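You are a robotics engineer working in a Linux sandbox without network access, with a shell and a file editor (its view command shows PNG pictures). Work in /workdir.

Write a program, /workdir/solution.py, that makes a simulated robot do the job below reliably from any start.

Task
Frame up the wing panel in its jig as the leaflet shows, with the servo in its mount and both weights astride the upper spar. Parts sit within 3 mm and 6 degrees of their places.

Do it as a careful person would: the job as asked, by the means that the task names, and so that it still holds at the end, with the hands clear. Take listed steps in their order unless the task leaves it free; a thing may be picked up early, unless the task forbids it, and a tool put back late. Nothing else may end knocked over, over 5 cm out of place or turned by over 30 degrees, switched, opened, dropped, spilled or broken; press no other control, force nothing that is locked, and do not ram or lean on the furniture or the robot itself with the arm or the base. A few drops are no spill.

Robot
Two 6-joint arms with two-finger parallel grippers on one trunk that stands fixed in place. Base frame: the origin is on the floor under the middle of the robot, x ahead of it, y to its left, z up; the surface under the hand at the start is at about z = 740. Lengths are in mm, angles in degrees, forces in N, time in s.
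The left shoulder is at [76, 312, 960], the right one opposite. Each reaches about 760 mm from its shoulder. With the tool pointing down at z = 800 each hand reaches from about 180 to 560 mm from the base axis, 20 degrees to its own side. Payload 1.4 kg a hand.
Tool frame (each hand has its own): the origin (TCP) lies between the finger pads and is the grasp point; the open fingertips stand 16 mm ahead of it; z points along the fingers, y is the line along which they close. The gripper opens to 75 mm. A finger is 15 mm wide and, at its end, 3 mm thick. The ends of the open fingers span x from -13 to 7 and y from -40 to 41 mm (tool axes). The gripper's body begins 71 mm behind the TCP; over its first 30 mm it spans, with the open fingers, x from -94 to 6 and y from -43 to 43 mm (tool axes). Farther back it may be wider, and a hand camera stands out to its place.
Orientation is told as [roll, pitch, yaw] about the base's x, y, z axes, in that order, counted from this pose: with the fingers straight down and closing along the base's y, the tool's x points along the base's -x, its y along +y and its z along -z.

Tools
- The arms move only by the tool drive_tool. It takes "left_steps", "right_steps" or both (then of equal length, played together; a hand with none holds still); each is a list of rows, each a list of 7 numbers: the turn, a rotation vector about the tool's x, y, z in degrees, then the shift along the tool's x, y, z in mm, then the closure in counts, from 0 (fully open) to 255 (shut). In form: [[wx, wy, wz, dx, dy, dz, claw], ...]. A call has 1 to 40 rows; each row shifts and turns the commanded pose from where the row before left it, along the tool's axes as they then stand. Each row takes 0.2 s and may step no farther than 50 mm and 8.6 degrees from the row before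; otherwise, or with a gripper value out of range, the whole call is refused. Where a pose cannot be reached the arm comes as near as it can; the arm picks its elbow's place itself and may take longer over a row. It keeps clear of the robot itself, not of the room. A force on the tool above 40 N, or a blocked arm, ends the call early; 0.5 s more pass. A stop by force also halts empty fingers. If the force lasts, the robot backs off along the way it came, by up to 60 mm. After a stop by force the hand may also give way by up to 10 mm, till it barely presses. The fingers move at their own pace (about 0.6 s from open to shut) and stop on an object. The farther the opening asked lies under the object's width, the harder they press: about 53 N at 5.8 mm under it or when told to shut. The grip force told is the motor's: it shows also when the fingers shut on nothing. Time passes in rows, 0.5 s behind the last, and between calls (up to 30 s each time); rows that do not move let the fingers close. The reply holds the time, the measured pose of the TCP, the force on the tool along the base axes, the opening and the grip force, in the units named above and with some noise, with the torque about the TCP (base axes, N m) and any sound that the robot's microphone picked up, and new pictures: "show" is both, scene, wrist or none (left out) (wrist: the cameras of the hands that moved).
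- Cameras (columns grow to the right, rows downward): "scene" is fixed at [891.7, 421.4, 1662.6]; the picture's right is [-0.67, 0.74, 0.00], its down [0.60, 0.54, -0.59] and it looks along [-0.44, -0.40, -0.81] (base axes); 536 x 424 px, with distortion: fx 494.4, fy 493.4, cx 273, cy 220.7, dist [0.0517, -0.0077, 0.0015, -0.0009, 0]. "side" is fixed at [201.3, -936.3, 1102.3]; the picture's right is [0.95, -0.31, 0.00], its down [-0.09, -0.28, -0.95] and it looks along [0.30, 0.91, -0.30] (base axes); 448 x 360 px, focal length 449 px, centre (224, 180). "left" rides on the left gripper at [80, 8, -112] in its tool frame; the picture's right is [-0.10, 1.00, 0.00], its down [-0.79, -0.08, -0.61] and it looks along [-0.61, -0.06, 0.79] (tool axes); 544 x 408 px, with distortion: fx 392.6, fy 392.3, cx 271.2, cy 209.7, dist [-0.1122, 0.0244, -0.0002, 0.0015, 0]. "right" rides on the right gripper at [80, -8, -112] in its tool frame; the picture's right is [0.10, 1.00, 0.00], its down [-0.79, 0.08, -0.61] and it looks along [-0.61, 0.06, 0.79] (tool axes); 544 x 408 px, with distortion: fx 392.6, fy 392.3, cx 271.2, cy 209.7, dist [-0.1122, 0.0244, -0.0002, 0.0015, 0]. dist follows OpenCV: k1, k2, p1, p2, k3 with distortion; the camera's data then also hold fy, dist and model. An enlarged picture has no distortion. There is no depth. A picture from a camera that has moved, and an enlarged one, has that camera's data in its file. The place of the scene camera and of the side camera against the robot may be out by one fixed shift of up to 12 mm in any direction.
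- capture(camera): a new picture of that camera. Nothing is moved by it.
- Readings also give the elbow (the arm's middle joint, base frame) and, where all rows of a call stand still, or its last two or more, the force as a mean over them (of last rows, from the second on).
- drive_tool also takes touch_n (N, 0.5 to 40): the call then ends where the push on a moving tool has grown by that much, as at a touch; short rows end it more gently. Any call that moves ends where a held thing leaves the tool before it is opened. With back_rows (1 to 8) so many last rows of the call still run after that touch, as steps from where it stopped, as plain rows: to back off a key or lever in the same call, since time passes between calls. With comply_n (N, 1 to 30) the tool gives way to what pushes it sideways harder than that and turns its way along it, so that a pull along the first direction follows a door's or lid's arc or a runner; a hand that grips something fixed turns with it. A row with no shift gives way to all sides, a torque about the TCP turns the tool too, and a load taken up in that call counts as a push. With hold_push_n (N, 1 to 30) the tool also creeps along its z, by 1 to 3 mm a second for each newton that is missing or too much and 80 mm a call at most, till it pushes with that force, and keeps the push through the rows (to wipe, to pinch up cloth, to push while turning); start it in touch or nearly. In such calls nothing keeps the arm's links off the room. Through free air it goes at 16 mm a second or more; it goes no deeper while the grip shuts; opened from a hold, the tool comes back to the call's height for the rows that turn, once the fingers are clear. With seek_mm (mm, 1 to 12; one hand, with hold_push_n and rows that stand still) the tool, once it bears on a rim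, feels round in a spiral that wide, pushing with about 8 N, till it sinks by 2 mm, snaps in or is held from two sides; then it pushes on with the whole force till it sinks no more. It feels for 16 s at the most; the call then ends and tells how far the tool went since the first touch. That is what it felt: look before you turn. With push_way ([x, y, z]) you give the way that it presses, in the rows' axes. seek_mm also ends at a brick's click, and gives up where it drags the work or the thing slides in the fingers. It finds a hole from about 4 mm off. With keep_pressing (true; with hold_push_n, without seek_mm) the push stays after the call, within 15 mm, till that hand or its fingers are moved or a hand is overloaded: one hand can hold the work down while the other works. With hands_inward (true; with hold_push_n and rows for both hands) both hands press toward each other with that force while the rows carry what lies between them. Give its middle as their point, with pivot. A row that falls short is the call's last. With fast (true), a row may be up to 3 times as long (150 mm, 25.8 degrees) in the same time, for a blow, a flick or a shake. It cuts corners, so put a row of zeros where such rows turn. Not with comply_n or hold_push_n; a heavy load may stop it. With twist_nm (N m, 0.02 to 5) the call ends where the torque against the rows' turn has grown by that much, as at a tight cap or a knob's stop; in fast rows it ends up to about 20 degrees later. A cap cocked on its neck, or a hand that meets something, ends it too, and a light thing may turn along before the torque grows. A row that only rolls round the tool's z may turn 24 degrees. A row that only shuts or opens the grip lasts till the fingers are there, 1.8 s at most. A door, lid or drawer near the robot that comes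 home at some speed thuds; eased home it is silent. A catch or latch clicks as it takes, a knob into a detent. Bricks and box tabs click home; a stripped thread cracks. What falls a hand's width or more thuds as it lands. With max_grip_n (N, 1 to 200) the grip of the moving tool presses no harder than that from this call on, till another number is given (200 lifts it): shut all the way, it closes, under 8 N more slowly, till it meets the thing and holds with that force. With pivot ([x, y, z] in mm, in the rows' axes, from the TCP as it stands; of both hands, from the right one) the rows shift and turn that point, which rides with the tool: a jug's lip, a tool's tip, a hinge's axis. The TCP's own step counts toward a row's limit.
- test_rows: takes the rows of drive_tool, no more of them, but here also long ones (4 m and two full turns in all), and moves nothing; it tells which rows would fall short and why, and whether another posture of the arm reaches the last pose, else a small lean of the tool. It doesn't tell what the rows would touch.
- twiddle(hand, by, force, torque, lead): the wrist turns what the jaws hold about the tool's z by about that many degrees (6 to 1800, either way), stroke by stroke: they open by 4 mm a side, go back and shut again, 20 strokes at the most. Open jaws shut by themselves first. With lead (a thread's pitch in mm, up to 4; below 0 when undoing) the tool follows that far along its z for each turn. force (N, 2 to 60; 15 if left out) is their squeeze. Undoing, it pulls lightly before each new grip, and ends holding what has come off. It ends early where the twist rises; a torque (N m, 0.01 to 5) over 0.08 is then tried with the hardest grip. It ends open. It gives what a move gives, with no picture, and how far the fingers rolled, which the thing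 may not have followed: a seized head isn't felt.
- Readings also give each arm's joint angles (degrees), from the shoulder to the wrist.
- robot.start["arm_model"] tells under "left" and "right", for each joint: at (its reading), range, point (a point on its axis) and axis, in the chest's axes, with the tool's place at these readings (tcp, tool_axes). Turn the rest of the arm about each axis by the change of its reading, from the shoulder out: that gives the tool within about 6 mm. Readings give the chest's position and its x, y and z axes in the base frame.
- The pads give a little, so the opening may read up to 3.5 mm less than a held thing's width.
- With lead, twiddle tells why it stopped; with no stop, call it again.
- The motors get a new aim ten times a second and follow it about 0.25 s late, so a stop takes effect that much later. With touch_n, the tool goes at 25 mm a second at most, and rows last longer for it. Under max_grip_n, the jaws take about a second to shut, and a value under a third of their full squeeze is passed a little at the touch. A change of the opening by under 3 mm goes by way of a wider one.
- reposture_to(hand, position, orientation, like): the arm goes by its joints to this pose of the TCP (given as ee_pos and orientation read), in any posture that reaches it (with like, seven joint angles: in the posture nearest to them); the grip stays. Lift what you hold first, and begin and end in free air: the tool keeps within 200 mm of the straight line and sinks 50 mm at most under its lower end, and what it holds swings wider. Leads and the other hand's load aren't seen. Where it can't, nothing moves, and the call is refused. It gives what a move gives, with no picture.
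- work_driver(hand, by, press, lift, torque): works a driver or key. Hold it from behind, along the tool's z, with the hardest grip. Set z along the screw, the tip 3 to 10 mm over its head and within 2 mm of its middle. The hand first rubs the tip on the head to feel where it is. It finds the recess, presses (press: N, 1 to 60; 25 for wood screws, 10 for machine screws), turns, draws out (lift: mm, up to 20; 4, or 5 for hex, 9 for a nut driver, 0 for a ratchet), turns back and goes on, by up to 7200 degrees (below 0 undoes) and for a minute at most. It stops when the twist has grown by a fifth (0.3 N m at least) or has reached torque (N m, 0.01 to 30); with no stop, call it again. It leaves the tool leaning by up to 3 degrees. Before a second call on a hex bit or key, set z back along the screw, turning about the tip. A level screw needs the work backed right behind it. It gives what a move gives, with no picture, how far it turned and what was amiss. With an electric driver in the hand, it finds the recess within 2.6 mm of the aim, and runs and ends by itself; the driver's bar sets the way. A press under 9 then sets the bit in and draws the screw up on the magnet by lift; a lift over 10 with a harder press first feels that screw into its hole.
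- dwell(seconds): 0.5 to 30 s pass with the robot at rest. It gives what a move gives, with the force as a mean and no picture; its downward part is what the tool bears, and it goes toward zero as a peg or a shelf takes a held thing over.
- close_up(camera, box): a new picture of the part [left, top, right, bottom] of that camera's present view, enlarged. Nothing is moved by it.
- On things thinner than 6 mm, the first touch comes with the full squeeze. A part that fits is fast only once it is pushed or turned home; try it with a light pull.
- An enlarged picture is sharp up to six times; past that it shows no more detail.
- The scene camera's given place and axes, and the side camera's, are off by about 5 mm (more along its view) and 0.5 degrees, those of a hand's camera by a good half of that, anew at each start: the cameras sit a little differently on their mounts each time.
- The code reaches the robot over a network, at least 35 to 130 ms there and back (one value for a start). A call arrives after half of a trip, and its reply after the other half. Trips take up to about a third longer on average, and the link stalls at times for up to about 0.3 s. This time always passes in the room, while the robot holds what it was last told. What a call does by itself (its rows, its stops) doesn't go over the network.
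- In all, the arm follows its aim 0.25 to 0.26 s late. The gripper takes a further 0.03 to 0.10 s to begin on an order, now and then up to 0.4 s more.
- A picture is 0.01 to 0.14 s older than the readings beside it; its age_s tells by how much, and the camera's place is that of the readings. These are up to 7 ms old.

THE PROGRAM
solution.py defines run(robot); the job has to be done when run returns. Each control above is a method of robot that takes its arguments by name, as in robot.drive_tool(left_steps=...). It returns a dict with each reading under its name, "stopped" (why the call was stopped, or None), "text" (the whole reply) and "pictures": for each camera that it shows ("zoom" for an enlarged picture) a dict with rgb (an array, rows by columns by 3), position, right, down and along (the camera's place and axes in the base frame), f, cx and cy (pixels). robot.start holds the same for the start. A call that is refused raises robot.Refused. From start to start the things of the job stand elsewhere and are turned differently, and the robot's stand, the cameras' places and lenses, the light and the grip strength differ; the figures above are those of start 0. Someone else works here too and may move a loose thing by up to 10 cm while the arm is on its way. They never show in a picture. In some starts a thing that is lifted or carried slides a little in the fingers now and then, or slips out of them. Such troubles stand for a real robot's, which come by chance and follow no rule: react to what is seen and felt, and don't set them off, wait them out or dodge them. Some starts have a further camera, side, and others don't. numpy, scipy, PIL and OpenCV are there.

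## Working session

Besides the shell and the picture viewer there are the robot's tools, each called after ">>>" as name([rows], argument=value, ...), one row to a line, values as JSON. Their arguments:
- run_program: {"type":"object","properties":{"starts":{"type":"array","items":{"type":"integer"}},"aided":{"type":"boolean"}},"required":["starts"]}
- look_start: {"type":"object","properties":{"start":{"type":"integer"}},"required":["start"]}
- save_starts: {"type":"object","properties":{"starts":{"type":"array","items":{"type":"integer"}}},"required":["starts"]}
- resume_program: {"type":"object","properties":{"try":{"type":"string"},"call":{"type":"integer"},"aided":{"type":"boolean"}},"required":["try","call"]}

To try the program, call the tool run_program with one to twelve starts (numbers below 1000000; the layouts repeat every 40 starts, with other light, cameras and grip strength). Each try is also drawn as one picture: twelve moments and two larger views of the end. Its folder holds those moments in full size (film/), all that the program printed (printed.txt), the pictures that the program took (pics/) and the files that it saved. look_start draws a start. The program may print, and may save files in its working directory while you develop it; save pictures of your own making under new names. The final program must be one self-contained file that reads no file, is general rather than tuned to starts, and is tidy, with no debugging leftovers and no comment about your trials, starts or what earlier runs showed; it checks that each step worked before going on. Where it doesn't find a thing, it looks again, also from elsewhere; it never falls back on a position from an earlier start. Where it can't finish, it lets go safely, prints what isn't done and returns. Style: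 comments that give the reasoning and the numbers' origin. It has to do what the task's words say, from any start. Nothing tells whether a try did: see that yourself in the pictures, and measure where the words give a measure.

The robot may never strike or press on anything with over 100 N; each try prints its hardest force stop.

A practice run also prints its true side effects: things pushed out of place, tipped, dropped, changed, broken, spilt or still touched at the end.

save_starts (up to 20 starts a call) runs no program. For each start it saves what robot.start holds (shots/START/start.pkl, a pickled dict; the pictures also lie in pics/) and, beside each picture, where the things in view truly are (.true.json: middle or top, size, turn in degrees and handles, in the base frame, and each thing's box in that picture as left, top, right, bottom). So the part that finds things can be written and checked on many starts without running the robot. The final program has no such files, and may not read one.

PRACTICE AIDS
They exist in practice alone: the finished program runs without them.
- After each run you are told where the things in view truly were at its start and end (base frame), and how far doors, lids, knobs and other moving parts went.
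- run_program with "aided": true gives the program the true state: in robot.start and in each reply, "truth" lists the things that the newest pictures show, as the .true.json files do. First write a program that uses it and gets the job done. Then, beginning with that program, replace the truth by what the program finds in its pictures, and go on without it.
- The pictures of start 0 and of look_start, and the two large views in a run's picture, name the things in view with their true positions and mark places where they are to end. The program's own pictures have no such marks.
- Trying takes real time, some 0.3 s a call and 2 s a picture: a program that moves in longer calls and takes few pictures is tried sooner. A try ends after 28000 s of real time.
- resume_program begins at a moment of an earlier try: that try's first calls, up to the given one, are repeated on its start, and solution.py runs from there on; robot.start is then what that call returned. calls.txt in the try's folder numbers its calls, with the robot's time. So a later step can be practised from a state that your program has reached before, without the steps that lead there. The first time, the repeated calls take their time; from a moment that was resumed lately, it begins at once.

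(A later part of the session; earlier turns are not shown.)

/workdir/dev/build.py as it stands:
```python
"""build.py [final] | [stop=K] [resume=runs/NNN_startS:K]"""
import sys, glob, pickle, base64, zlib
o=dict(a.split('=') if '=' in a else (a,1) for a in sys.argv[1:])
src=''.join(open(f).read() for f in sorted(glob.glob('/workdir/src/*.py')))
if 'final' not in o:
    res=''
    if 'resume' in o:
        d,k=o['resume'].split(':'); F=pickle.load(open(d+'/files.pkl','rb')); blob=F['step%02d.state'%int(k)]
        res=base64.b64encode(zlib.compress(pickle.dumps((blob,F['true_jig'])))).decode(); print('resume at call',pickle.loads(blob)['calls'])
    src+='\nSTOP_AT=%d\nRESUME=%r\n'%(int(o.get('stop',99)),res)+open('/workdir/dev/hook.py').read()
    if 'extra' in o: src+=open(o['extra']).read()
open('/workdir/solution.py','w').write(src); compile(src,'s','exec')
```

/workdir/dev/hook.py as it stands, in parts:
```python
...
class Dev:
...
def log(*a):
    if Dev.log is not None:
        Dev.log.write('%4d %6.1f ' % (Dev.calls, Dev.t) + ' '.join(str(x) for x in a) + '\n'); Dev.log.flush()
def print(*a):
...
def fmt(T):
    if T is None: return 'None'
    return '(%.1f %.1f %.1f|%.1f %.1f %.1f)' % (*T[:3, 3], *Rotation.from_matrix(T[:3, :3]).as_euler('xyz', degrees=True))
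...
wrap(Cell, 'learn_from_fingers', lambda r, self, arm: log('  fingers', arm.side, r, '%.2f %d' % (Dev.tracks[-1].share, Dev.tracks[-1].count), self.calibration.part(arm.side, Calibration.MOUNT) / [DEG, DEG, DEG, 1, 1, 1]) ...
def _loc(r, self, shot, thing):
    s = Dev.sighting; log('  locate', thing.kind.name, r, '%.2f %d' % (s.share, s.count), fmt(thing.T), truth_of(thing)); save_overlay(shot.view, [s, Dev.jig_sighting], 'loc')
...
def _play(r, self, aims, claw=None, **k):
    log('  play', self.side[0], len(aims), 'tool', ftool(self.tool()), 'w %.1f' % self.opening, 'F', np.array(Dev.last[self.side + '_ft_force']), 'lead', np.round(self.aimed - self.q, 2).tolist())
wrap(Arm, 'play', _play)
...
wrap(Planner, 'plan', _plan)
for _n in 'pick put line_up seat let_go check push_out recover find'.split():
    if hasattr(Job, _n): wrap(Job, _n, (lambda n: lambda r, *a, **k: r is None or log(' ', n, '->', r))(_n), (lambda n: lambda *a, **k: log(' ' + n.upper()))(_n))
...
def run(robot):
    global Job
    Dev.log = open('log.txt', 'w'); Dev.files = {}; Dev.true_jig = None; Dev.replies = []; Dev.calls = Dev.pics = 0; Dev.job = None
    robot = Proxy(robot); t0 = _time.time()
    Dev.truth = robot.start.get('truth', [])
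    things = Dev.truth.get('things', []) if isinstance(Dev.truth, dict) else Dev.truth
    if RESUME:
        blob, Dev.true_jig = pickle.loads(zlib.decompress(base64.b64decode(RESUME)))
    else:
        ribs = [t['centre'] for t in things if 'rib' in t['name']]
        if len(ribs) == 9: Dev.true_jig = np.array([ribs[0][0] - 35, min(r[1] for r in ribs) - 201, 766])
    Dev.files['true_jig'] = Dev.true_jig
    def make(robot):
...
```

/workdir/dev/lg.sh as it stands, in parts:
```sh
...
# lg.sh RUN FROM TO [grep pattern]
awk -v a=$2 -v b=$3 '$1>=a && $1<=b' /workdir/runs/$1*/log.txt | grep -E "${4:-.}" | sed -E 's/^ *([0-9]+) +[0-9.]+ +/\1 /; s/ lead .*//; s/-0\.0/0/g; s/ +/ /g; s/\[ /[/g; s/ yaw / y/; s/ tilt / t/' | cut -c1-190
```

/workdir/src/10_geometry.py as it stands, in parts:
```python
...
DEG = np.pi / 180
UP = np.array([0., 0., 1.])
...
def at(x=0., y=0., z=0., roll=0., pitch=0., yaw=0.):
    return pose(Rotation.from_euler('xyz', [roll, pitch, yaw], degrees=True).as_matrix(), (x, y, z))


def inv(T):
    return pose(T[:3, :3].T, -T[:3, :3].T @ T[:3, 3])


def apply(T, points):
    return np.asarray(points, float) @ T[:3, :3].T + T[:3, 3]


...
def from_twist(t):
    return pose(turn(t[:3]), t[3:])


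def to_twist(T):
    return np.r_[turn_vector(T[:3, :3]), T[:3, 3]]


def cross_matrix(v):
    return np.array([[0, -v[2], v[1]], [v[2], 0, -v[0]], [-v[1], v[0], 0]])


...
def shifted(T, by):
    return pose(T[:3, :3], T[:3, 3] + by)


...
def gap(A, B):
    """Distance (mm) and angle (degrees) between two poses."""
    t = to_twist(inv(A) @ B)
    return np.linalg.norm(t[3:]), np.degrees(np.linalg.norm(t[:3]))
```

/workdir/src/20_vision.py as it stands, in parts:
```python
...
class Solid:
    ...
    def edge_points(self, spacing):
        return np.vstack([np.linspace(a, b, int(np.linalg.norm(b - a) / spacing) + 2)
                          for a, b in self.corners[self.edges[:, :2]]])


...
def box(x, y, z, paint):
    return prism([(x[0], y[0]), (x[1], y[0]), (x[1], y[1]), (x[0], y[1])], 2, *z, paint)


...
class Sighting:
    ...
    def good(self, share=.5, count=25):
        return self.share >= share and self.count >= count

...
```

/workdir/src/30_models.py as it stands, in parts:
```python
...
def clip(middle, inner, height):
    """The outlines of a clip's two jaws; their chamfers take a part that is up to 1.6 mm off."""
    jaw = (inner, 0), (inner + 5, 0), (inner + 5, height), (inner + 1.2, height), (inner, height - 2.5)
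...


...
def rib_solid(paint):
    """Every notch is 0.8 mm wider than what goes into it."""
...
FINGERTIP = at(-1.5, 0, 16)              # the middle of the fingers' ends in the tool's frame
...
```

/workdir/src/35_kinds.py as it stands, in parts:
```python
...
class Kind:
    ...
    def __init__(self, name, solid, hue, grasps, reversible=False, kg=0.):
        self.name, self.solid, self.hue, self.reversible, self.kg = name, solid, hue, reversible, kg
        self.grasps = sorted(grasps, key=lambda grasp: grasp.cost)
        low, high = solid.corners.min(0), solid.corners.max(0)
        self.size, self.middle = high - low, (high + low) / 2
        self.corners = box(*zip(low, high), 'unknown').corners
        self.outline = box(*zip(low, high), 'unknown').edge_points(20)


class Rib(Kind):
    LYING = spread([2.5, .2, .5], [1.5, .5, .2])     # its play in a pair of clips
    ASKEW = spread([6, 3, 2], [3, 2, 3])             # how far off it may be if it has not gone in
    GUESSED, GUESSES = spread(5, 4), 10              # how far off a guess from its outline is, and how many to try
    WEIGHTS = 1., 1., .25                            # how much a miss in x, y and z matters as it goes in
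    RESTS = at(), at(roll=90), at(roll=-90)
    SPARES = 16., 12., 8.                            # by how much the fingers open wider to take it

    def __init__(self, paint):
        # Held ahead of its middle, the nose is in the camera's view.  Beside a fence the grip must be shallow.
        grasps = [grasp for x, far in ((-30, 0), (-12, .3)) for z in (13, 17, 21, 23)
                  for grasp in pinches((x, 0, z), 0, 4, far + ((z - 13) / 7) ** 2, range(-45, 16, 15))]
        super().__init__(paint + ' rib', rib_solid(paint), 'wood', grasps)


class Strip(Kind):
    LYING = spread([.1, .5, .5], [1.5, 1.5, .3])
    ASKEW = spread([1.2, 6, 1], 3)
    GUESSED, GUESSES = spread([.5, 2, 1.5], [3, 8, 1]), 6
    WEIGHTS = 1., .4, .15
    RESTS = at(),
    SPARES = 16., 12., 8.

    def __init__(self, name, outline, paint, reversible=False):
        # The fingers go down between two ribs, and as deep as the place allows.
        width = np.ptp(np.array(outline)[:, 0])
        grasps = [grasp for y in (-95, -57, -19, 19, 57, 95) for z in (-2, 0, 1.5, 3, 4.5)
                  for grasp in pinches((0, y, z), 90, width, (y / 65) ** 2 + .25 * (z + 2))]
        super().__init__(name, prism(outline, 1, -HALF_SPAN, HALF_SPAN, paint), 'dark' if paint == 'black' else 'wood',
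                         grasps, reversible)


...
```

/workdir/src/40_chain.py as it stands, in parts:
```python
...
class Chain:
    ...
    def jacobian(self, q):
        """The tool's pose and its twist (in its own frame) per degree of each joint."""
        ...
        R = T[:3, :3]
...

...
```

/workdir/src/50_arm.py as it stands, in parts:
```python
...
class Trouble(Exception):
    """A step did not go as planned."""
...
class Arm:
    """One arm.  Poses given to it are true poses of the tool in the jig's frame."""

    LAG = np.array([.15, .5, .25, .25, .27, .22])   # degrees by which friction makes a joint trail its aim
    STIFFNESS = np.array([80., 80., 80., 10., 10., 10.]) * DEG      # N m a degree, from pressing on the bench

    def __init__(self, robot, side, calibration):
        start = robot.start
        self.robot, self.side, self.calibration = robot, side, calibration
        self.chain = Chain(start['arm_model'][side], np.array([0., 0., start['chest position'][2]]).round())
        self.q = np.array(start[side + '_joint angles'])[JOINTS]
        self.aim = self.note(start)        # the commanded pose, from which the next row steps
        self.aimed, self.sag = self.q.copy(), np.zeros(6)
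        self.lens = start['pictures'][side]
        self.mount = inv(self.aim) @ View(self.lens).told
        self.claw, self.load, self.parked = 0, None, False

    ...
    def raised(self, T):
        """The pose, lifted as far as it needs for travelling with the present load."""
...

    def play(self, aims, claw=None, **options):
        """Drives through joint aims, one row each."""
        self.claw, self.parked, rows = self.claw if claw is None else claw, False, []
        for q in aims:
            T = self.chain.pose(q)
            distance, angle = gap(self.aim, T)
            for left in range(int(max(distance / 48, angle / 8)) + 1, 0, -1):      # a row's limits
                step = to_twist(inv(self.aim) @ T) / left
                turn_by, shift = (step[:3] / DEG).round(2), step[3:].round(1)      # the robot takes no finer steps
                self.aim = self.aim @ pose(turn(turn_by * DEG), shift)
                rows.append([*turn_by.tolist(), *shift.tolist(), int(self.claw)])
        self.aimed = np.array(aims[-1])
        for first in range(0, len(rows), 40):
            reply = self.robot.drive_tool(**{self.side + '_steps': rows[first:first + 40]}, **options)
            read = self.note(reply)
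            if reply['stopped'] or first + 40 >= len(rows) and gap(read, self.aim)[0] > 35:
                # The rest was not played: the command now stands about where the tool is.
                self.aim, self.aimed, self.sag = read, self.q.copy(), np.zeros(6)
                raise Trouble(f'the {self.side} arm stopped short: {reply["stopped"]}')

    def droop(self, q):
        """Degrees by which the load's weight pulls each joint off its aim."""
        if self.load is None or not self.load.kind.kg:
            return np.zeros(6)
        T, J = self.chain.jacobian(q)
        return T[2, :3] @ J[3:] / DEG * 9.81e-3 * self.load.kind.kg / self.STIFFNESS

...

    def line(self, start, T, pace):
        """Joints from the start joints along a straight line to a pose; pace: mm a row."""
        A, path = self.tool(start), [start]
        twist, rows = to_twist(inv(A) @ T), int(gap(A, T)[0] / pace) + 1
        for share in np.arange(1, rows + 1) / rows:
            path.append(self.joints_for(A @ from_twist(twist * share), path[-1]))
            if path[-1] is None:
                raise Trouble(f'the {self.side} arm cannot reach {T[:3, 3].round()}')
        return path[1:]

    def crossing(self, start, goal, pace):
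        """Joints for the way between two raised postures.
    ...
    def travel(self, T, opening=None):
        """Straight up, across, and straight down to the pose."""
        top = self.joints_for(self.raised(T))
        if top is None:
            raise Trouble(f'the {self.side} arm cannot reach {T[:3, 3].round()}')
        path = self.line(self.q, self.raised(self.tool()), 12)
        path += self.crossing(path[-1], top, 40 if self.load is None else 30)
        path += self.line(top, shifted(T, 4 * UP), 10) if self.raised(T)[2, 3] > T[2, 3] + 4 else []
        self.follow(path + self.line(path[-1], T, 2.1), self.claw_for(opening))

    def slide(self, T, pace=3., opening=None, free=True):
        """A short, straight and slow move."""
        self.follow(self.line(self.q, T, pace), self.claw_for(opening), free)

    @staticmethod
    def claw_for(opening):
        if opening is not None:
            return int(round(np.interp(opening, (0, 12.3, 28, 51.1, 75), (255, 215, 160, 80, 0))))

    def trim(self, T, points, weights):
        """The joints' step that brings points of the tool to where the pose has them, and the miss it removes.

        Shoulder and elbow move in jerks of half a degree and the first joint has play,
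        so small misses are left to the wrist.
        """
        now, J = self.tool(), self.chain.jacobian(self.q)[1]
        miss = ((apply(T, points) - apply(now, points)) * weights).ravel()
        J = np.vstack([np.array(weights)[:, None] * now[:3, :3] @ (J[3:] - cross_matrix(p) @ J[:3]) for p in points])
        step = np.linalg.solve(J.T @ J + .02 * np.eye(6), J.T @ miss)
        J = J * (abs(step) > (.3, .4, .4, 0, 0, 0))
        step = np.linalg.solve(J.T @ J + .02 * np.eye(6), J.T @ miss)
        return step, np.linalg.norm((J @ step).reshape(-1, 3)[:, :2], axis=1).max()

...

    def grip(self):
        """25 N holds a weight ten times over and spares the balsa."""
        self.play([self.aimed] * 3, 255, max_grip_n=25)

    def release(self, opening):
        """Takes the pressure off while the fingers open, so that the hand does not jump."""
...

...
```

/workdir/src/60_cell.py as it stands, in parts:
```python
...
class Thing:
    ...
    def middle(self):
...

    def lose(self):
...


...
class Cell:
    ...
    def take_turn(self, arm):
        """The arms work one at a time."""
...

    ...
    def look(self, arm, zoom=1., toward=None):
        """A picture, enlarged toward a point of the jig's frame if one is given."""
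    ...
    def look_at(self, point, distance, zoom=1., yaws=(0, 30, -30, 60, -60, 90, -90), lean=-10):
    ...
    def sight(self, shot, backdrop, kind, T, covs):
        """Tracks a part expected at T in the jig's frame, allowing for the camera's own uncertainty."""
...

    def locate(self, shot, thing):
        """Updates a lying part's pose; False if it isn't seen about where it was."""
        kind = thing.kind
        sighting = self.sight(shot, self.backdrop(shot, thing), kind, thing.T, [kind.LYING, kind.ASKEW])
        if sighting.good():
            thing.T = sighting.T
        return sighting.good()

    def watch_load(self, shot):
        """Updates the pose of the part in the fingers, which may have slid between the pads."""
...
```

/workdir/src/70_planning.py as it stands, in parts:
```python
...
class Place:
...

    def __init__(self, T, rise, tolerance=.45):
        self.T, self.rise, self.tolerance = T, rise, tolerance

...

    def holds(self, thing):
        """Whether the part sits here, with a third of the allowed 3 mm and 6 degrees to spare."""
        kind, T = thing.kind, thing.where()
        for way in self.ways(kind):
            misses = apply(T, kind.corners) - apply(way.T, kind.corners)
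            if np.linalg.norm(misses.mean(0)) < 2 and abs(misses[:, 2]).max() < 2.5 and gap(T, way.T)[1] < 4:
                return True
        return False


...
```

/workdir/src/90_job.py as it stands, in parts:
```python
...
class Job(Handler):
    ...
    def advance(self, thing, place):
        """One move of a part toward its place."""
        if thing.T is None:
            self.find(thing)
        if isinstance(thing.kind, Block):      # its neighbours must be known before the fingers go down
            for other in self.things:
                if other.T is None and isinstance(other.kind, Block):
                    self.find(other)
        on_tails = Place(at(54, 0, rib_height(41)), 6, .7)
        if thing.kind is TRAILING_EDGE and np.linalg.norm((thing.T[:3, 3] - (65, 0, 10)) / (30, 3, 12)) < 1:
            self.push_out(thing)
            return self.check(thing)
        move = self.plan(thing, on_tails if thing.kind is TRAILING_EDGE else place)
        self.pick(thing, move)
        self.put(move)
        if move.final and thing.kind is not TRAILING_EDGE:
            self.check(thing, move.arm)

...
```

```bash
cd /workdir && cp -r src dev/src_020 && python3 - <<'E'
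import re
p='src/50_arm.py'; s=open(p).read()
s=s.replace("LAG = np.array([.15, .5, .25, .25, .27, .22])   #","LAG = np.array([.12, .5, .25, .25, .2, .12])   #")
s=s.replace("""        self.aimed, self.sag = self.q.copy(), np.zeros(6)
        self.lens""","""        self.aimed = self.q.copy()
        self.leads = np.array([-self.LAG, self.LAG])      # of the aim over each joint, falling and rising
        self.lens""")
s=s.replace("self.aim, self.aimed, self.sag = read, self.q.copy(), np.zeros(6)","self.aim, self.aimed = read, self.q.copy()")
a=s.index("    def droop(self, q):"); b=s.index("    def line(self, start")
s=s[:a]+'''    def strain(self, q, force):
        """Degrees by which the aims must lie beyond the joints to bear the load and push with a force (N).

        The wrist is far softer than the arm, so merely aiming deeper would also push sideways.
        """
        T, J = self.chain.jacobian(q)
        force = force + UP * 9.81 * (self.load.kind.kg if self.load else 0)
        return force @ T[:3, :3] @ (J[3:] - cross_matrix(FINGERTIP[:3, 3]) @ J[:3]) / DEG / 1e3 / self.STIFFNESS

    def follow(self, path, claw=None, free=True, forces=None):
        """Plays a path with each joint's aim led by its friction lag; in free air it learns these leads."""
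        aims, where, turned = [], self.q.copy(), self.q.copy()
        lead, sense = np.clip(self.aimed - self.q - self.strain(self.q, 0), *self.leads), np.zeros(6)
        for q, force in zip(path, np.zeros(len(path)) if forces is None else forces):
            moves = abs(q - where) > .05
            turned = np.where(moves & (np.sign(q - where) != sense), where, turned)
            sense, where = np.where(moves, np.sign(q - where), sense), np.where(moves, q, where)
            lead = np.choose(sense.astype(int) + 1, (self.leads[0], lead, self.leads[1]))
            aims.append(where + lead + self.strain(q, force))
        self.play(aims, claw)
        if free:                           # a stop scatters by 0.15 degrees, so each one counts for a fifth
            miss = np.clip(where - self.q, -.5, .5) * (abs(where - turned) > .3)
            self.leads += miss * np.where(np.array([[-1], [1]]) == sense, .2, .07)
            self.leads.sort(0)

'''+s[b:]
a=s.index("    def trim(self"); b=s.index("    def grip(self")
s=s[:a]+s[b:]
s=s.replace('''    @staticmethod
    def claw_for''','''    def route(self, poses, pace):
        """Joints along straight lines through poses."""
        path = [self.q]
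        for T in poses:
            path += self.line(path[-1], T, pace)
        return path[1:]

    @staticmethod
    def claw_for''')
open(p,'w').write(s)

p='src/60_cell.py'; s=open(p).read()
s=s.replace('''    def locate(self, shot, thing):
        """Updates a lying part's pose; False if it isn't seen about where it was."""
        kind = thing.kind
        sighting = self.sight(shot, self.backdrop(shot, thing), kind, thing.T, [kind.LYING, kind.ASKEW])
        if sighting.good():
''','''    def locate(self, shot, thing, doubt=True):
        """Updates a lying part's pose; False if it isn't seen about where it was.

        Without doubt, it is taken to lie as it did if that fits: a rib seen edge-on tells little of its height.
        """
        kind, backdrop = thing.kind, self.backdrop(shot, thing)
        sighting = self.sight(shot, backdrop, kind, thing.T, [kind.LYING, kind.ASKEW][:1 + doubt])
        if not doubt and not sighting.good():
            sighting = self.sight(shot, backdrop, kind, thing.T, [kind.ASKEW])
        if sighting.good():
''')
open(p,'w').write(s)

p='src/70_planning.py'; s=open(p).read()
s=s.replace("def __init__(self, T, rise, tolerance=.45):","def __init__(self, T, rise, tolerance=.9):")
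open(p,'w').write(s)
E
cat > src/80_handling.py <<'E'

# ======================================================================================
# Picking up and putting in.
# ======================================================================================

PRESS = 4.                               # N: gets past the joints' friction and the chamfers, and harms nothing
RUB = 2.5                                # N with which a part bears on a rim while it is slid into the gap


class Handler(Planner):
    def pick(self, thing, move):
        arm, grasp, kind, planned = self.take_turn(move.arm), move.grasp, thing.kind, thing.T
        tips = np.array([apply(FINGERTIP, (x, y * move.opening / 2, 0)) for x in (-7, 7) for y in (-1, 1)])
        rise = apply(thing.T, kind.solid.corners)[:, 2].max() + 10 - apply(thing.T @ grasp.tool, tips)[:, 2].min()
        arm.travel(shifted(thing.T @ grasp.tool, rise * UP), move.opening)
        for _ in range(5):
            if not self.locate(self.look(arm), thing, doubt=isinstance(kind, Block)):
                thing.lose()
                raise Trouble(f'the {kind.name} is not where it was')
            if gap(thing.T, planned)[0] > 15 or gap(thing.T, planned)[1] > 10:
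                raise Trouble(f'the {kind.name} has moved')
            tool = thing.T @ grasp.tool
            off = tool[:3, 3] - arm.tool()[:3, 3]
            if abs(off[2]) < 1.5 and np.linalg.norm(off) < 2.5:
                break
            arm.follow(arm.route([shifted(tool, max(-off[2] - 3, 6) * UP), tool], 2.5))
        arm.grip()
        if not grasp.width - 4.5 < arm.opening < grasp.width + 2:
            arm.release(move.opening)
            raise Trouble(f'the fingers closed to {arm.opening:.1f} mm on the {kind.name}')
        # The pads have squared the part up and centred it; the rest of the miss stays.
        nominal = grasp.tool @ FINGERTIP
        miss = to_twist(inv(nominal) @ inv(thing.T) @ arm.tool() @ FINGERTIP) * (0, 1, 0, 1, 0, 1)
        thing.T = thing.gripped = FINGERTIP @ inv(nominal @ from_twist(miss))
        thing.holder, arm.load = arm, thing

    def watch(self, arm):
        """Looks at the held part and the jig."""
        if not self.watch_load(self.look(arm)):
            raise Trouble(f'the {arm.load.kind.name} is not seen in the fingers')

    @staticmethod
    def misses(thing, place):
        """From where the part meets its guides to where it should."""
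        return apply(place.T, thing.kind.guided) - apply(thing.where(), thing.kind.guided)

    def line_up(self, arm, place):
        """Comes down to just over the place, and again from above until the readings say it is in line.

        Friction then holds each joint as it will on the rest of the way down.
        """
        thing = arm.load
        for attempt in range(4):
            over = shifted(place.T @ inv(thing.T), place.rise * UP)
            arm.follow(arm.route([shifted(over, 6 * UP), over], 2))
            if attempt == 0:
                self.watch(arm)
            if (abs(self.misses(thing, place)[:, :2]) * thing.kind.WEIGHTS).max() < place.tolerance:
                return

    @staticmethod
    def press_home(arm, place, path=(), forces=()):
        """Goes on from a path down to the place, presses, and eases off till the part just rests there."""
        thing = arm.load
        path = list(path) + arm.line(path[-1] if path else arm.q, place.T @ inv(thing.T), 1.8)
        first = forces[-1] if forces else 0 * UP
        forces = list(forces) + [first * (0, 0, 1)] * (len(path) - len(forces))
        presses = np.array([.4, .7, 1, 1, 1, .6, .25]) * PRESS + 9.81 * thing.kind.kg
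        arm.follow(path + path[-1:] * len(presses), free=False, forces=forces + [-UP * press for press in presses])

    def nudge(self, arm, place):
        """Slides a part that stands on a rim toward its gap, with a push that grows till friction is overcome."""
        thing = arm.load
        miss = self.misses(thing, place).mean(0)
        way = miss * (*thing.kind.WEIGHTS, 0)
        way /= max(np.linalg.norm(way), .5)
        down = -UP * (RUB + 9.81 * thing.kind.kg)
        level, path, forces = shifted(place.T, -miss[2] * UP), [arm.q], []
        for share, swing in zip(np.linspace(0, 1, 13), [0, 0, 0, 1, 0, -1, 0, 1, 0, -1, 0, 1, 0]):
            path += arm.line(path[-1], level @ at(yaw=swing * share * thing.kind.SWING) @ inv(thing.T), 20)
            forces.append(down + way * RUB * share)
        self.press_home(arm, place, path[1:], forces)

    def is_home(self, arm, place):
        self.watch(arm)
        return place.holds(arm.load, 3)

    def let_go(self, arm, opening):
        thing = arm.load
        thing.T, thing.holder = thing.where(), None
        arm.release(opening)

    def put(self, move):
        arm, place = move.arm, move.place
        thing, high = arm.load, max(place.rise + 10, 33 - place.T[2, 3])      # the fences are 26 mm high
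        arm.travel(shifted(place.T, high * UP) @ inv(thing.T))
        self.watch(arm)
        for _ in range(4):
            self.line_up(arm, place)
            self.press_home(arm, place)
            if self.is_home(arm, place):
                break
            self.nudge(arm, place)
            if self.is_home(arm, place):
                break
        self.let_go(arm, move.parting)

    def check(self, thing):
        """Looks at where a part has come to lie, from an angle that shows its side."""
        for again in False, True:
            if isinstance(thing.kind, Strip):
                shot = self.look_at(thing.middle(), 275, yaws=(0, 15, -15), lean=-25 if again else -10)
            else:
                side = 1 if (thing.middle()[1] > 0) != again else -1
                shot = self.look_at(thing.middle(), 230, 1.4, side * np.array([-35, -20, 35, -50, 20]))
            if self.locate(shot, thing):
                return
        thing.lose()

E
python3 - <<'E'
p='/workdir/src/50_arm.py'; s=open(p).read()
s=s.replace('''        path = self.line(self.q, self.raised(self.tool()), 12)
''','''        here = self.tool()
        lift = self.raised(here)[2, 3] - here[2, 3]
        path = self.line(self.q, shifted(here, min(lift, 12) * UP), 3)      # gently out of a clip or from between parts
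        path += self.line(path[-1], self.raised(here), 12) if lift > 12 else []
''')
s=s.replace('''        self.follow(path + self.line(path[-1], T, 2.1), self.claw_for(opening))
''','''        path += self.line(path[-1], T, 2.1)
        self.follow(path, [self.claw] * clear + [self.claw_for(opening)] * (len(path) - clear))
''')
s=s.replace('''        path += self.crossing(''','''        clear = len(path)                  # the fingers change their opening only from here on
        path += self.crossing(''')
s=s.replace('''        self.follow(self.line(self.q, T, pace), self.claw_for(opening), free)
''','''        self.follow(self.line(self.q, T, pace), self.claw_for(opening), free)
''')
s=s.replace('''    @staticmethod
    def claw_for(opening):
        if opening is not None:
            return int(round(np.interp(opening, (0, 12.3, 28, 51.1, 75), (255, 215, 160, 80, 0))))
''','''    def claw_for(self, opening):
        """The gripper's counts for an opening, as measured; None keeps it as it is."""
        if opening is None:
            return self.claw
        return int(round(np.interp(opening, (0, 12.3, 28, 51.1, 75), (255, 215, 160, 80, 0))))
''')
s=s.replace('''        """Drives through joint aims, one row each."""
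        self.claw, self.parked, rows = self.claw if claw is None else claw, False, []
        for q in aims:
''','''        """Drives through joint aims, one row each; claw: one count, or one for each aim."""
        self.parked, rows = False, []
        for q, self.claw in zip(aims, np.broadcast_to(self.claw if claw is None else claw, len(aims))):
''')
open(p,'w').write(s)
p='/workdir/src/35_kinds.py'; s=open(p).read()
s=s.replace("    WEIGHTS = 1., 1., .25                            # how much a miss in x, y and z matters as it goes in\n",
"    WEIGHTS = 1., .7                                 # how much a miss in x and y matters as it goes in\n    SWING = 1.5                                      # degrees that move its far end across its guide\n")
s=s.replace("    WEIGHTS = 1., .4, .15\n","    WEIGHTS = 1., .5\n    SWING = .7\n").replace("    WEIGHTS = 1., 1., .25\n","    WEIGHTS = 1., 1.\n    SWING = 3.\n")
s=s.replace("        self.outline = box(*zip(low, high), 'unknown').edge_points(20)\n","        self.outline = box(*zip(low, high), 'unknown').edge_points(20)\n        self.guided = self.corners[:4]     # the points that meet the guides\n")
s=s.replace("        super().__init__(paint + ' rib', rib_solid(paint), 'wood', grasps)\n","        super().__init__(paint + ' rib', rib_solid(paint), 'wood', grasps)\n        self.guided = np.array([(-43., 0, 0), (55, 0, 0)])\n")
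open(p,'w').write(s)
p='/workdir/src/70_planning.py'; s=open(p).read()
s=s.replace("def holds(self, thing):","def holds(self, thing, aside=2.):")
s=s.replace("if np.linalg.norm(misses.mean(0)) < 2 and abs(misses[:, 2]).max() < 2.5 and gap(T, way.T)[1] < 4:","mean = misses.mean(0)\n            if np.linalg.norm(mean) < aside and abs(mean[2]) < 1.6 and abs(misses[:, 2]).max() < 2.5 and gap(T, way.T)[1] < 4:")
open(p,'w').write(s)
p='/workdir/src/90_job.py'; s=open(p).read()
s=s.replace("self.check(thing, move.arm)","self.check(thing)")
open(p,'w').write(s)
p='/workdir/dev/hook.py'; s=open(p).read()
s=s.replace("def _loc(r, self, shot, thing):","def _loc(r, self, shot, thing, **k):")
s=s.replace("'pick put line_up seat let_go check push_out recover find'","'pick put line_up nudge is_home let_go check push_out recover find'")
s=s.replace("'lead', np.round(self.aimed - self.q, 2).tolist())","('held ' + fmt(self.load.where())) if self.load else '', 'lead', np.round(self.aimed - self.q, 2).tolist(), np.round(self.leads, 2).tolist())")
s=s.replace("'%4d %6.1f ' % (Dev.calls, Dev.t)","'%4d %6.1f/%.0f ' % (Dev.calls, Dev.t, _time.time() - Dev.t0)").replace("t0 = _time.time()\n","t0 = Dev.t0 = _time.time()\n")
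open(p,'w').write(s)
E
sed -i 's/\[0-9.\]+ +/[0-9.\\\/]+ +/' dev/lg.sh; cat dev/lg.sh; sed -n '/def travel/,/def slide/p' src/50_arm.py; python3 dev/build.py stop=5
```

```text
#!/bin/bash
# lg.sh RUN FROM TO [grep pattern]
awk -v a=$2 -v b=$3 '$1>=a && $1<=b' /workdir/runs/$1*/log.txt | grep -E "${4:-.}" | sed -E 's/^ *([0-9]+) +[0-9.\/]+ +/\1 /; s/ lead .*//; s/-0\.0/0/g; s/ +/ /g; s/\[ /[/g; s/ yaw / y/; s/ tilt / t/' | cut -c1-190
    def travel(self, T, opening=None):
        """Straight up, across, and straight down to the pose."""
        top = self.joints_for(self.raised(T))
        if top is None:
            raise Trouble(f'the {self.side} arm cannot reach {T[:3, 3].round()}')
        here = self.tool()
        lift = self.raised(here)[2, 3] - here[2, 3]
        path = self.line(self.q, shifted(here, min(lift, 12) * UP), 3)      # gently out of a clip or from between parts
        path += self.line(path[-1], self.raised(here), 12) if lift > 12 else []
        clear = len(path)                  # the fingers change their opening only from here on
        path += self.crossing(path[-1], top, 40 if self.load is None else 30)
        path += self.line(top, shifted(T, 4 * UP), 10) if self.raised(T)[2, 3] > T[2, 3] + 4 else []
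        path += self.line(path[-1], T, 2.1)
        self.follow(path, [self.claw] * clear + [self.claw_for(opening)] * (len(path) - clear))

    def slide(self, T, pace=3., opening=None, free=True):
```

>>> run_program(starts=[0,8,3,2,16,10], aided=true)

```text
start 0: the program ran to its end; ended at 248 s after 111 calls; force stops 0; side effects: none; picture: runs/021_start0/film.png
truly, at the start (base frame, mm): brown root rib middle [502.0, 197.0, 766.0], turned -90.0 degrees; brown root rib middle [502.0, 337.0, 766.0], turned -90.0 degrees; balsa rib middle [502.0, 365.0, 766.0], turned -90.0 degrees; balsa rib middle [502.0, 141.0, 766.0], turned -90.0 degrees; orange servo rib middle [502.0, 281.0, 766.0], turned -90.0 degrees; orange servo rib middle [502.0, 169.0, 766.0], turned -90.0 degrees; balsa rib middle [502.0, 253.0, 766.0], turned -90.0 degrees; balsa rib middle [502.0, 309.0, 766.0], turned -90.0 degrees; balsa rib middle [502.0, 225.0, 766.0], turned -90.0 degrees; spruce spar middle [432.0, -282.0, 768.0], turned 0.0 degrees; spruce spar middle [432.0, -356.0, 768.0], turned 0.0 degrees; carbon spar middle [432.0, -319.0, 767.0], turned 0.0 degrees; carbon spar middle [432.0, -393.0, 767.0], turned 0.0 degrees; leading edge strip middle [432.0, -430.0, 770.0], turned 0.0 degrees; trailing edge strip middle [432.0, -474.0, 768.0], turned 0.0 degrees; servo mount middle [264.0, -239.0, 757.0], turned 40.0 degrees
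truly, at the end (base frame, mm): brown root rib middle [467.0, 92.0, 780.0], turned -90.0 degrees; brown root rib middle [467.0, 54.0, 780.0], turned -90.0 degrees; balsa rib middle [502.0, 365.0, 766.0], turned -90.0 degrees; balsa rib middle [502.0, 141.0, 766.0], turned -90.0 degrees; orange servo rib middle [467.0, -60.0, 780.0], turned -90.0 degrees; orange servo rib middle [467.0, -98.0, 780.0], turned -90.0 degrees; balsa rib middle [502.0, 253.0, 766.0], turned -90.0 degrees; balsa rib middle [502.0, 309.0, 766.0], turned -90.0 degrees; balsa rib middle [502.0, 225.0, 766.0], turned -90.0 degrees; spruce spar middle [442.0, -60.0, 770.0], turned 90.0 degrees; spruce spar middle [432.0, -356.0, 768.0], turned 0.0 degrees; carbon spar middle [432.0, -319.0, 767.0], turned 0.0 degrees; carbon spar middle [432.0, -393.0, 767.0], turned 0.0 degrees; leading edge strip middle [432.0, -430.0, 770.0], turned 0.0 degrees; trailing edge strip middle [432.0, -474.0, 768.0], turned 0.0 degrees; servo mount middle [264.0, -239.0, 756.0], turned 39.0 degrees
[111] halted
calls 111 pics 45 t 248 real 385

start 8: the program ran to its end; ended at 216 s after 98 calls; force stops 0; side effects: none; picture: runs/021_start8/film.png
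truly, at the start (base frame, mm): brown root rib middle [452.0, 197.0, 766.0], turned -90.0 degrees; brown root rib middle [452.0, 337.0, 766.0], turned -90.0 degrees; balsa rib middle [452.0, 365.0, 766.0], turned -90.0 degrees; balsa rib middle [452.0, 141.0, 766.0], turned -90.0 degrees; orange servo rib middle [452.0, 281.0, 766.0], turned -90.0 degrees; orange servo rib middle [452.0, 169.0, 766.0], turned -90.0 degrees; balsa rib middle [452.0, 253.0, 766.0], turned -90.0 degrees; balsa rib middle [452.0, 309.0, 766.0], turned -90.0 degrees; balsa rib middle [452.0, 225.0, 766.0], turned -90.0 degrees; spruce spar middle [382.0, -282.0, 768.0], turned 0.0 degrees; spruce spar middle [382.0, -356.0, 768.0], turned 0.0 degrees; carbon spar middle [382.0, -319.0, 767.0], turned 0.0 degrees; carbon spar middle [382.0, -393.0, 767.0], turned 0.0 degrees; leading edge strip middle [382.0, -430.0, 770.0], turned 0.0 degrees; trailing edge strip middle [382.0, -474.0, 768.0], turned 0.0 degrees; servo mount middle [321.0, 258.0, 757.0], turned -124.0 degrees
truly, at the end (base frame, mm): brown root rib middle [418.0, 92.0, 780.0], turned -90.0 degrees; brown root rib middle [452.0, 337.0, 766.0], turned -90.0 degrees; balsa rib middle [452.0, 365.0, 766.0], turned -90.0 degrees; balsa rib middle [452.0, 141.0, 766.0], turned -90.0 degrees; orange servo rib middle [452.0, 281.0, 766.0], turned -90.0 degrees; orange servo rib middle [452.0, 169.0, 766.0], turned -90.0 degrees; balsa rib middle [452.0, 253.0, 766.0], turned -90.0 degrees; balsa rib middle [452.0, 309.0, 766.0], turned -90.0 degrees; balsa rib middle [452.0, 225.0, 766.0], turned -90.0 degrees; spruce spar middle [392.0, -61.0, 770.0], turned 90.0 degrees; spruce spar middle [382.0, -356.0, 768.0], turned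 0.0 degrees; carbon spar middle [382.0, -319.0, 767.0], turned 0.0 degrees; carbon spar middle [382.0, -393.0, 767.0], turned 0.0 degrees; leading edge strip middle [382.0, -430.0, 770.0], turned 0.0 degrees; trailing edge strip middle [382.0, -474.0, 768.0], turned 0.0 degrees; servo mount middle [321.0, 258.0, 757.0], turned -124.0 degrees
[92] the brown rib is not where it was
[97] no hand can grip the brown rib where it lies
[98] Not done: brown rib in slot 2, orange rib in slot 6, orange rib in slot 5, balsa rib in slot 9, balsa rib in slot 8, balsa rib in slot 7, balsa rib in slot 4, balsa rib in slot 3, leading edge, trailing edge, front carbon spar, rear carbon spar, upper spar, servo mount, servo, weight by the root, weight by the tip
calls 98 pics 41 t 216 real 336

start 3: the program ran to its end; ended at 236 s after 100 calls; force stops 0; side effects: none; picture: runs/021_start3/film.png
truly, at the start (base frame, mm): brown root rib middle [552.0, 147.0, 766.0], turned -90.0 degrees; brown root rib middle [552.0, 287.0, 766.0], turned -90.0 degrees; balsa rib middle [552.0, 315.0, 766.0], turned -90.0 degrees; balsa rib middle [552.0, 91.0, 766.0], turned -90.0 degrees; orange servo rib middle [552.0, 231.0, 766.0], turned -90.0 degrees; orange servo rib middle [552.0, 119.0, 766.0], turned -90.0 degrees; balsa rib middle [552.0, 203.0, 766.0], turned -90.0 degrees; balsa rib middle [552.0, 259.0, 766.0], turned -90.0 degrees; balsa rib middle [552.0, 175.0, 766.0], turned -90.0 degrees; spruce spar middle [482.0, -332.0, 768.0], turned 0.0 degrees; spruce spar middle [482.0, -406.0, 768.0], turned 0.0 degrees; carbon spar middle [482.0, -369.0, 767.0], turned 0.0 degrees; carbon spar middle [482.0, -443.0, 767.0], turned 0.0 degrees; leading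 edge strip middle [476.0, -612.0, 746.0], turned 167.0 degrees; trailing edge strip middle [482.0, -524.0, 768.0], turned 0.0 degrees; servo mount middle [326.0, -140.0, 757.0], turned -122.0 degrees
truly, at the end (base frame, mm): brown root rib middle [517.0, 43.0, 780.0], turned -90.0 degrees; brown root rib middle [518.0, 4.0, 780.0], turned -90.0 degrees; balsa rib middle [552.0, 315.0, 766.0], turned -90.0 degrees; balsa rib middle [552.0, 91.0, 766.0], turned -90.0 degrees; orange servo rib middle [552.0, 231.0, 766.0], turned -90.0 degrees; orange servo rib middle [517.0, -148.0, 786.0], turned -90.0 degrees; balsa rib middle [552.0, 203.0, 766.0], turned -90.0 degrees; balsa rib middle [552.0, 259.0, 766.0], turned -90.0 degrees; balsa rib middle [552.0, 175.0, 766.0], turned -90.0 degrees; spruce spar middle [492.0, -111.0, 770.0], turned 90.0 degrees; spruce spar middle [482.0, -406.0, 768.0], turned 0.0 degrees; carbon spar middle [482.0, -369.0, 767.0], turned 0.0 degrees; carbon spar middle [482.0, -443.0, 767.0], turned 0.0 degrees; leading edge strip middle [476.0, -612.0, 746.0], turned 167.0 degrees; trailing edge strip middle [482.0, -524.0, 768.0], turned 0.0 degrees; servo mount middle [326.0, -140.0, 757.0], turned -122.0 degrees
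[93] the orange rib is not seen in the fingers
[99] no hand can grip the orange rib where it lies
[100] Not done: orange rib in slot 6, orange rib in slot 5, balsa rib in slot 9, balsa rib in slot 8, balsa rib in slot 7, balsa rib in slot 4, balsa rib in slot 3, leading edge, trailing edge, front carbon spar, rear carbon spar, upper spar, servo mount, servo, weight by the root, weight by the tip
calls 100 pics 40 t 236 real 327

start 2: the program ran to its end; ended at 497 s after 227 calls; force stops 0; side effects: none; picture: runs/021_start2/film.png
truly, at the start (base frame, mm): brown root rib middle [502.0, 97.0, 766.0], turned -90.0 degrees; brown root rib middle [502.0, 237.0, 766.0], turned -90.0 degrees; balsa rib middle [502.0, 265.0, 766.0], turned -90.0 degrees; balsa rib middle [502.0, 41.0, 766.0], turned -90.0 degrees; orange servo rib middle [502.0, 181.0, 766.0], turned -90.0 degrees; orange servo rib middle [502.0, 69.0, 766.0], turned -90.0 degrees; balsa rib middle [502.0, 153.0, 766.0], turned -90.0 degrees; balsa rib middle [502.0, 209.0, 766.0], turned -90.0 degrees; balsa rib middle [502.0, 125.0, 766.0], turned -90.0 degrees; spruce spar middle [432.0, -382.0, 768.0], turned 0.0 degrees; spruce spar middle [432.0, -456.0, 768.0], turned 0.0 degrees; carbon spar middle [432.0, -419.0, 767.0], turned 0.0 degrees; carbon spar middle [432.0, -493.0, 767.0], turned 0.0 degrees; leading edge strip middle [432.0, -530.0, 770.0], turned 0.0 degrees; trailing edge strip middle [432.0, -574.0, 768.0], turned 0.0 degrees; servo mount middle [288.0, -66.0, 757.0], turned 142.0 degrees
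truly, at the end (base frame, mm): brown root rib middle [467.0, -8.0, 780.0], turned -90.0 degrees; brown root rib middle [467.0, -46.0, 780.0], turned -90.0 degrees; balsa rib middle [502.0, 265.0, 766.0], turned -90.0 degrees; balsa rib middle [502.0, 41.0, 766.0], turned -90.0 degrees; orange servo rib middle [478.0, -161.0, 785.0], turned -89.0 degrees; orange servo rib middle [467.0, -198.0, 780.0], turned -90.0 degrees; balsa rib middle [502.0, 153.0, 766.0], turned -90.0 degrees; balsa rib middle [502.0, 209.0, 766.0], turned -90.0 degrees; balsa rib middle [502.0, 125.0, 766.0], turned -90.0 degrees; spruce spar middle [442.0, -160.0, 770.0], turned 90.0 degrees; spruce spar middle [432.0, -456.0, 768.0], turned 0.0 degrees; carbon spar middle [432.0, -419.0, 767.0], turned 0.0 degrees; carbon spar middle [432.0, -493.0, 767.0], turned 0.0 degrees; leading edge strip middle [432.0, -530.0, 770.0], turned 0.0 degrees; trailing edge strip middle [432.0, -574.0, 768.0], turned 0.0 degrees; servo mount middle [288.0, -66.0, 757.0], turned 142.0 degrees
[185] the orange rib is not seen in the fingers
[224] the right arm stopped short: None
[226] the right arm stopped short: None
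[227] Not done: orange rib in slot 5, balsa rib in slot 9, balsa rib in slot 8, balsa rib in slot 7, balsa rib in slot 4, balsa rib in slot 3, leading edge, trailing edge, front carbon spar, rear carbon spar, upper spar, servo mount, servo, weight by the root, weight by the tip
calls 227 pics 91 t 497 real 808

start 16: the program ran to its end; ended at 273 s after 121 calls; force stops 0; side effects: none; picture: runs/021_start16/film.png
truly, at the start (base frame, mm): brown root rib middle [552.0, 247.0, 766.0], turned -90.0 degrees; brown root rib middle [552.0, 387.0, 766.0], turned -90.0 degrees; balsa rib middle [552.0, 415.0, 766.0], turned -90.0 degrees; balsa rib middle [552.0, 191.0, 766.0], turned -90.0 degrees; orange servo rib middle [552.0, 331.0, 766.0], turned -90.0 degrees; orange servo rib middle [552.0, 219.0, 766.0], turned -90.0 degrees; balsa rib middle [552.0, 303.0, 766.0], turned -90.0 degrees; balsa rib middle [552.0, 359.0, 766.0], turned -90.0 degrees; balsa rib middle [552.0, 275.0, 766.0], turned -90.0 degrees; spruce spar middle [482.0, -232.0, 768.0], turned 0.0 degrees; spruce spar middle [482.0, -306.0, 768.0], turned 0.0 degrees; carbon spar middle [482.0, -269.0, 767.0], turned 0.0 degrees; carbon spar middle [482.0, -343.0, 767.0], turned 0.0 degrees; leading edge strip middle [482.0, -380.0, 770.0], turned 0.0 degrees; trailing edge strip middle [482.0, -424.0, 768.0], turned 0.0 degrees; servo mount middle [340.0, -64.0, 757.0], turned -105.0 degrees
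truly, at the end (base frame, mm): brown root rib middle [517.0, 142.0, 780.0], turned -90.0 degrees; brown root rib middle [517.0, 104.0, 780.0], turned -90.0 degrees; balsa rib middle [552.0, 415.0, 766.0], turned -90.0 degrees; balsa rib middle [552.0, 191.0, 766.0], turned -90.0 degrees; orange servo rib middle [517.0, -10.0, 780.0], turned -90.0 degrees; orange servo rib middle [517.0, -48.0, 780.0], turned -90.0 degrees; balsa rib middle [552.0, 303.0, 766.0], turned -90.0 degrees; balsa rib middle [552.0, 359.0, 766.0], turned -90.0 degrees; balsa rib middle [552.0, 275.0, 766.0], turned -90.0 degrees; spruce spar middle [492.0, -10.0, 770.0], turned 90.0 degrees; spruce spar middle [482.0, -306.0, 768.0], turned 0.0 degrees; carbon spar middle [482.0, -269.0, 767.0], turned 0.0 degrees; carbon spar middle [482.0, -343.0, 767.0], turned 0.0 degrees; leading edge strip middle [482.0, -380.0, 770.0], turned 0.0 degrees; trailing edge strip middle [482.0, -424.0, 768.0], turned 0.0 degrees; servo mount middle [340.0, -64.0, 757.0], turned -105.0 degrees
[121] halted
calls 121 pics 50 t 273 real 426

start 10: the program ran to its end; ended at 713 s after 362 calls; force stops 0; side effects: none; picture: runs/021_start10/film.png
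truly, at the start (base frame, mm): brown root rib middle [452.0, 147.0, 766.0], turned -90.0 degrees; brown root rib middle [452.0, 287.0, 766.0], turned -90.0 degrees; balsa rib middle [452.0, 315.0, 766.0], turned -90.0 degrees; balsa rib middle [452.0, 91.0, 766.0], turned -90.0 degrees; orange servo rib middle [452.0, 231.0, 766.0], turned -90.0 degrees; orange servo rib middle [452.0, 119.0, 766.0], turned -90.0 degrees; balsa rib middle [452.0, 203.0, 766.0], turned -90.0 degrees; balsa rib middle [452.0, 259.0, 766.0], turned -90.0 degrees; balsa rib middle [452.0, 175.0, 766.0], turned -90.0 degrees; spruce spar middle [382.0, -332.0, 768.0], turned 0.0 degrees; spruce spar middle [382.0, -406.0, 768.0], turned 0.0 degrees; carbon spar middle [382.0, -369.0, 767.0], turned 0.0 degrees; carbon spar middle [382.0, -443.0, 767.0], turned 0.0 degrees; leading edge strip middle [382.0, -480.0, 770.0], turned 0.0 degrees; trailing edge strip middle [382.0, -524.0, 768.0], turned 0.0 degrees; servo mount middle [211.0, 191.0, 754.0], turned 85.0 degrees
truly, at the end (base frame, mm): brown root rib middle [418.0, 39.0, 785.0], turned -90.0 degrees; brown root rib middle [452.0, 287.0, 766.0], turned -90.0 degrees; balsa rib middle [452.0, 315.0, 766.0], turned -90.0 degrees; balsa rib middle [452.0, 91.0, 766.0], turned -90.0 degrees; orange servo rib middle [452.0, 231.0, 766.0], turned -90.0 degrees; orange servo rib middle [452.0, 119.0, 766.0], turned -90.0 degrees; balsa rib middle [452.0, 203.0, 766.0], turned -90.0 degrees; balsa rib middle [452.0, 259.0, 766.0], turned -90.0 degrees; balsa rib middle [452.0, 175.0, 766.0], turned -90.0 degrees; spruce spar middle [392.0, -111.0, 772.0], turned 90.0 degrees; spruce spar middle [382.0, -406.0, 768.0], turned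 0.0 degrees; carbon spar middle [382.0, -369.0, 767.0], turned 0.0 degrees; carbon spar middle [382.0, -443.0, 767.0], turned 0.0 degrees; leading edge strip middle [382.0, -480.0, 770.0], turned 0.0 degrees; trailing edge strip middle [382.0, -524.0, 768.0], turned 0.0 degrees; servo mount middle [207.0, 192.0, 753.0], turned 90.0 degrees
[361] the brown rib would not go in
[362] Not done: brown rib in slot 1, brown rib in slot 2, orange rib in slot 6, orange rib in slot 5, balsa rib in slot 9, balsa rib in slot 8, balsa rib in slot 7, balsa rib in slot 4, balsa rib in slot 3, leading edge, trailing edge, front carbon spar, rear carbon spar, upper spar, servo mount, servo, weight by the root, weight by the tip
calls 362 pics 154 t 713 real 1281
```

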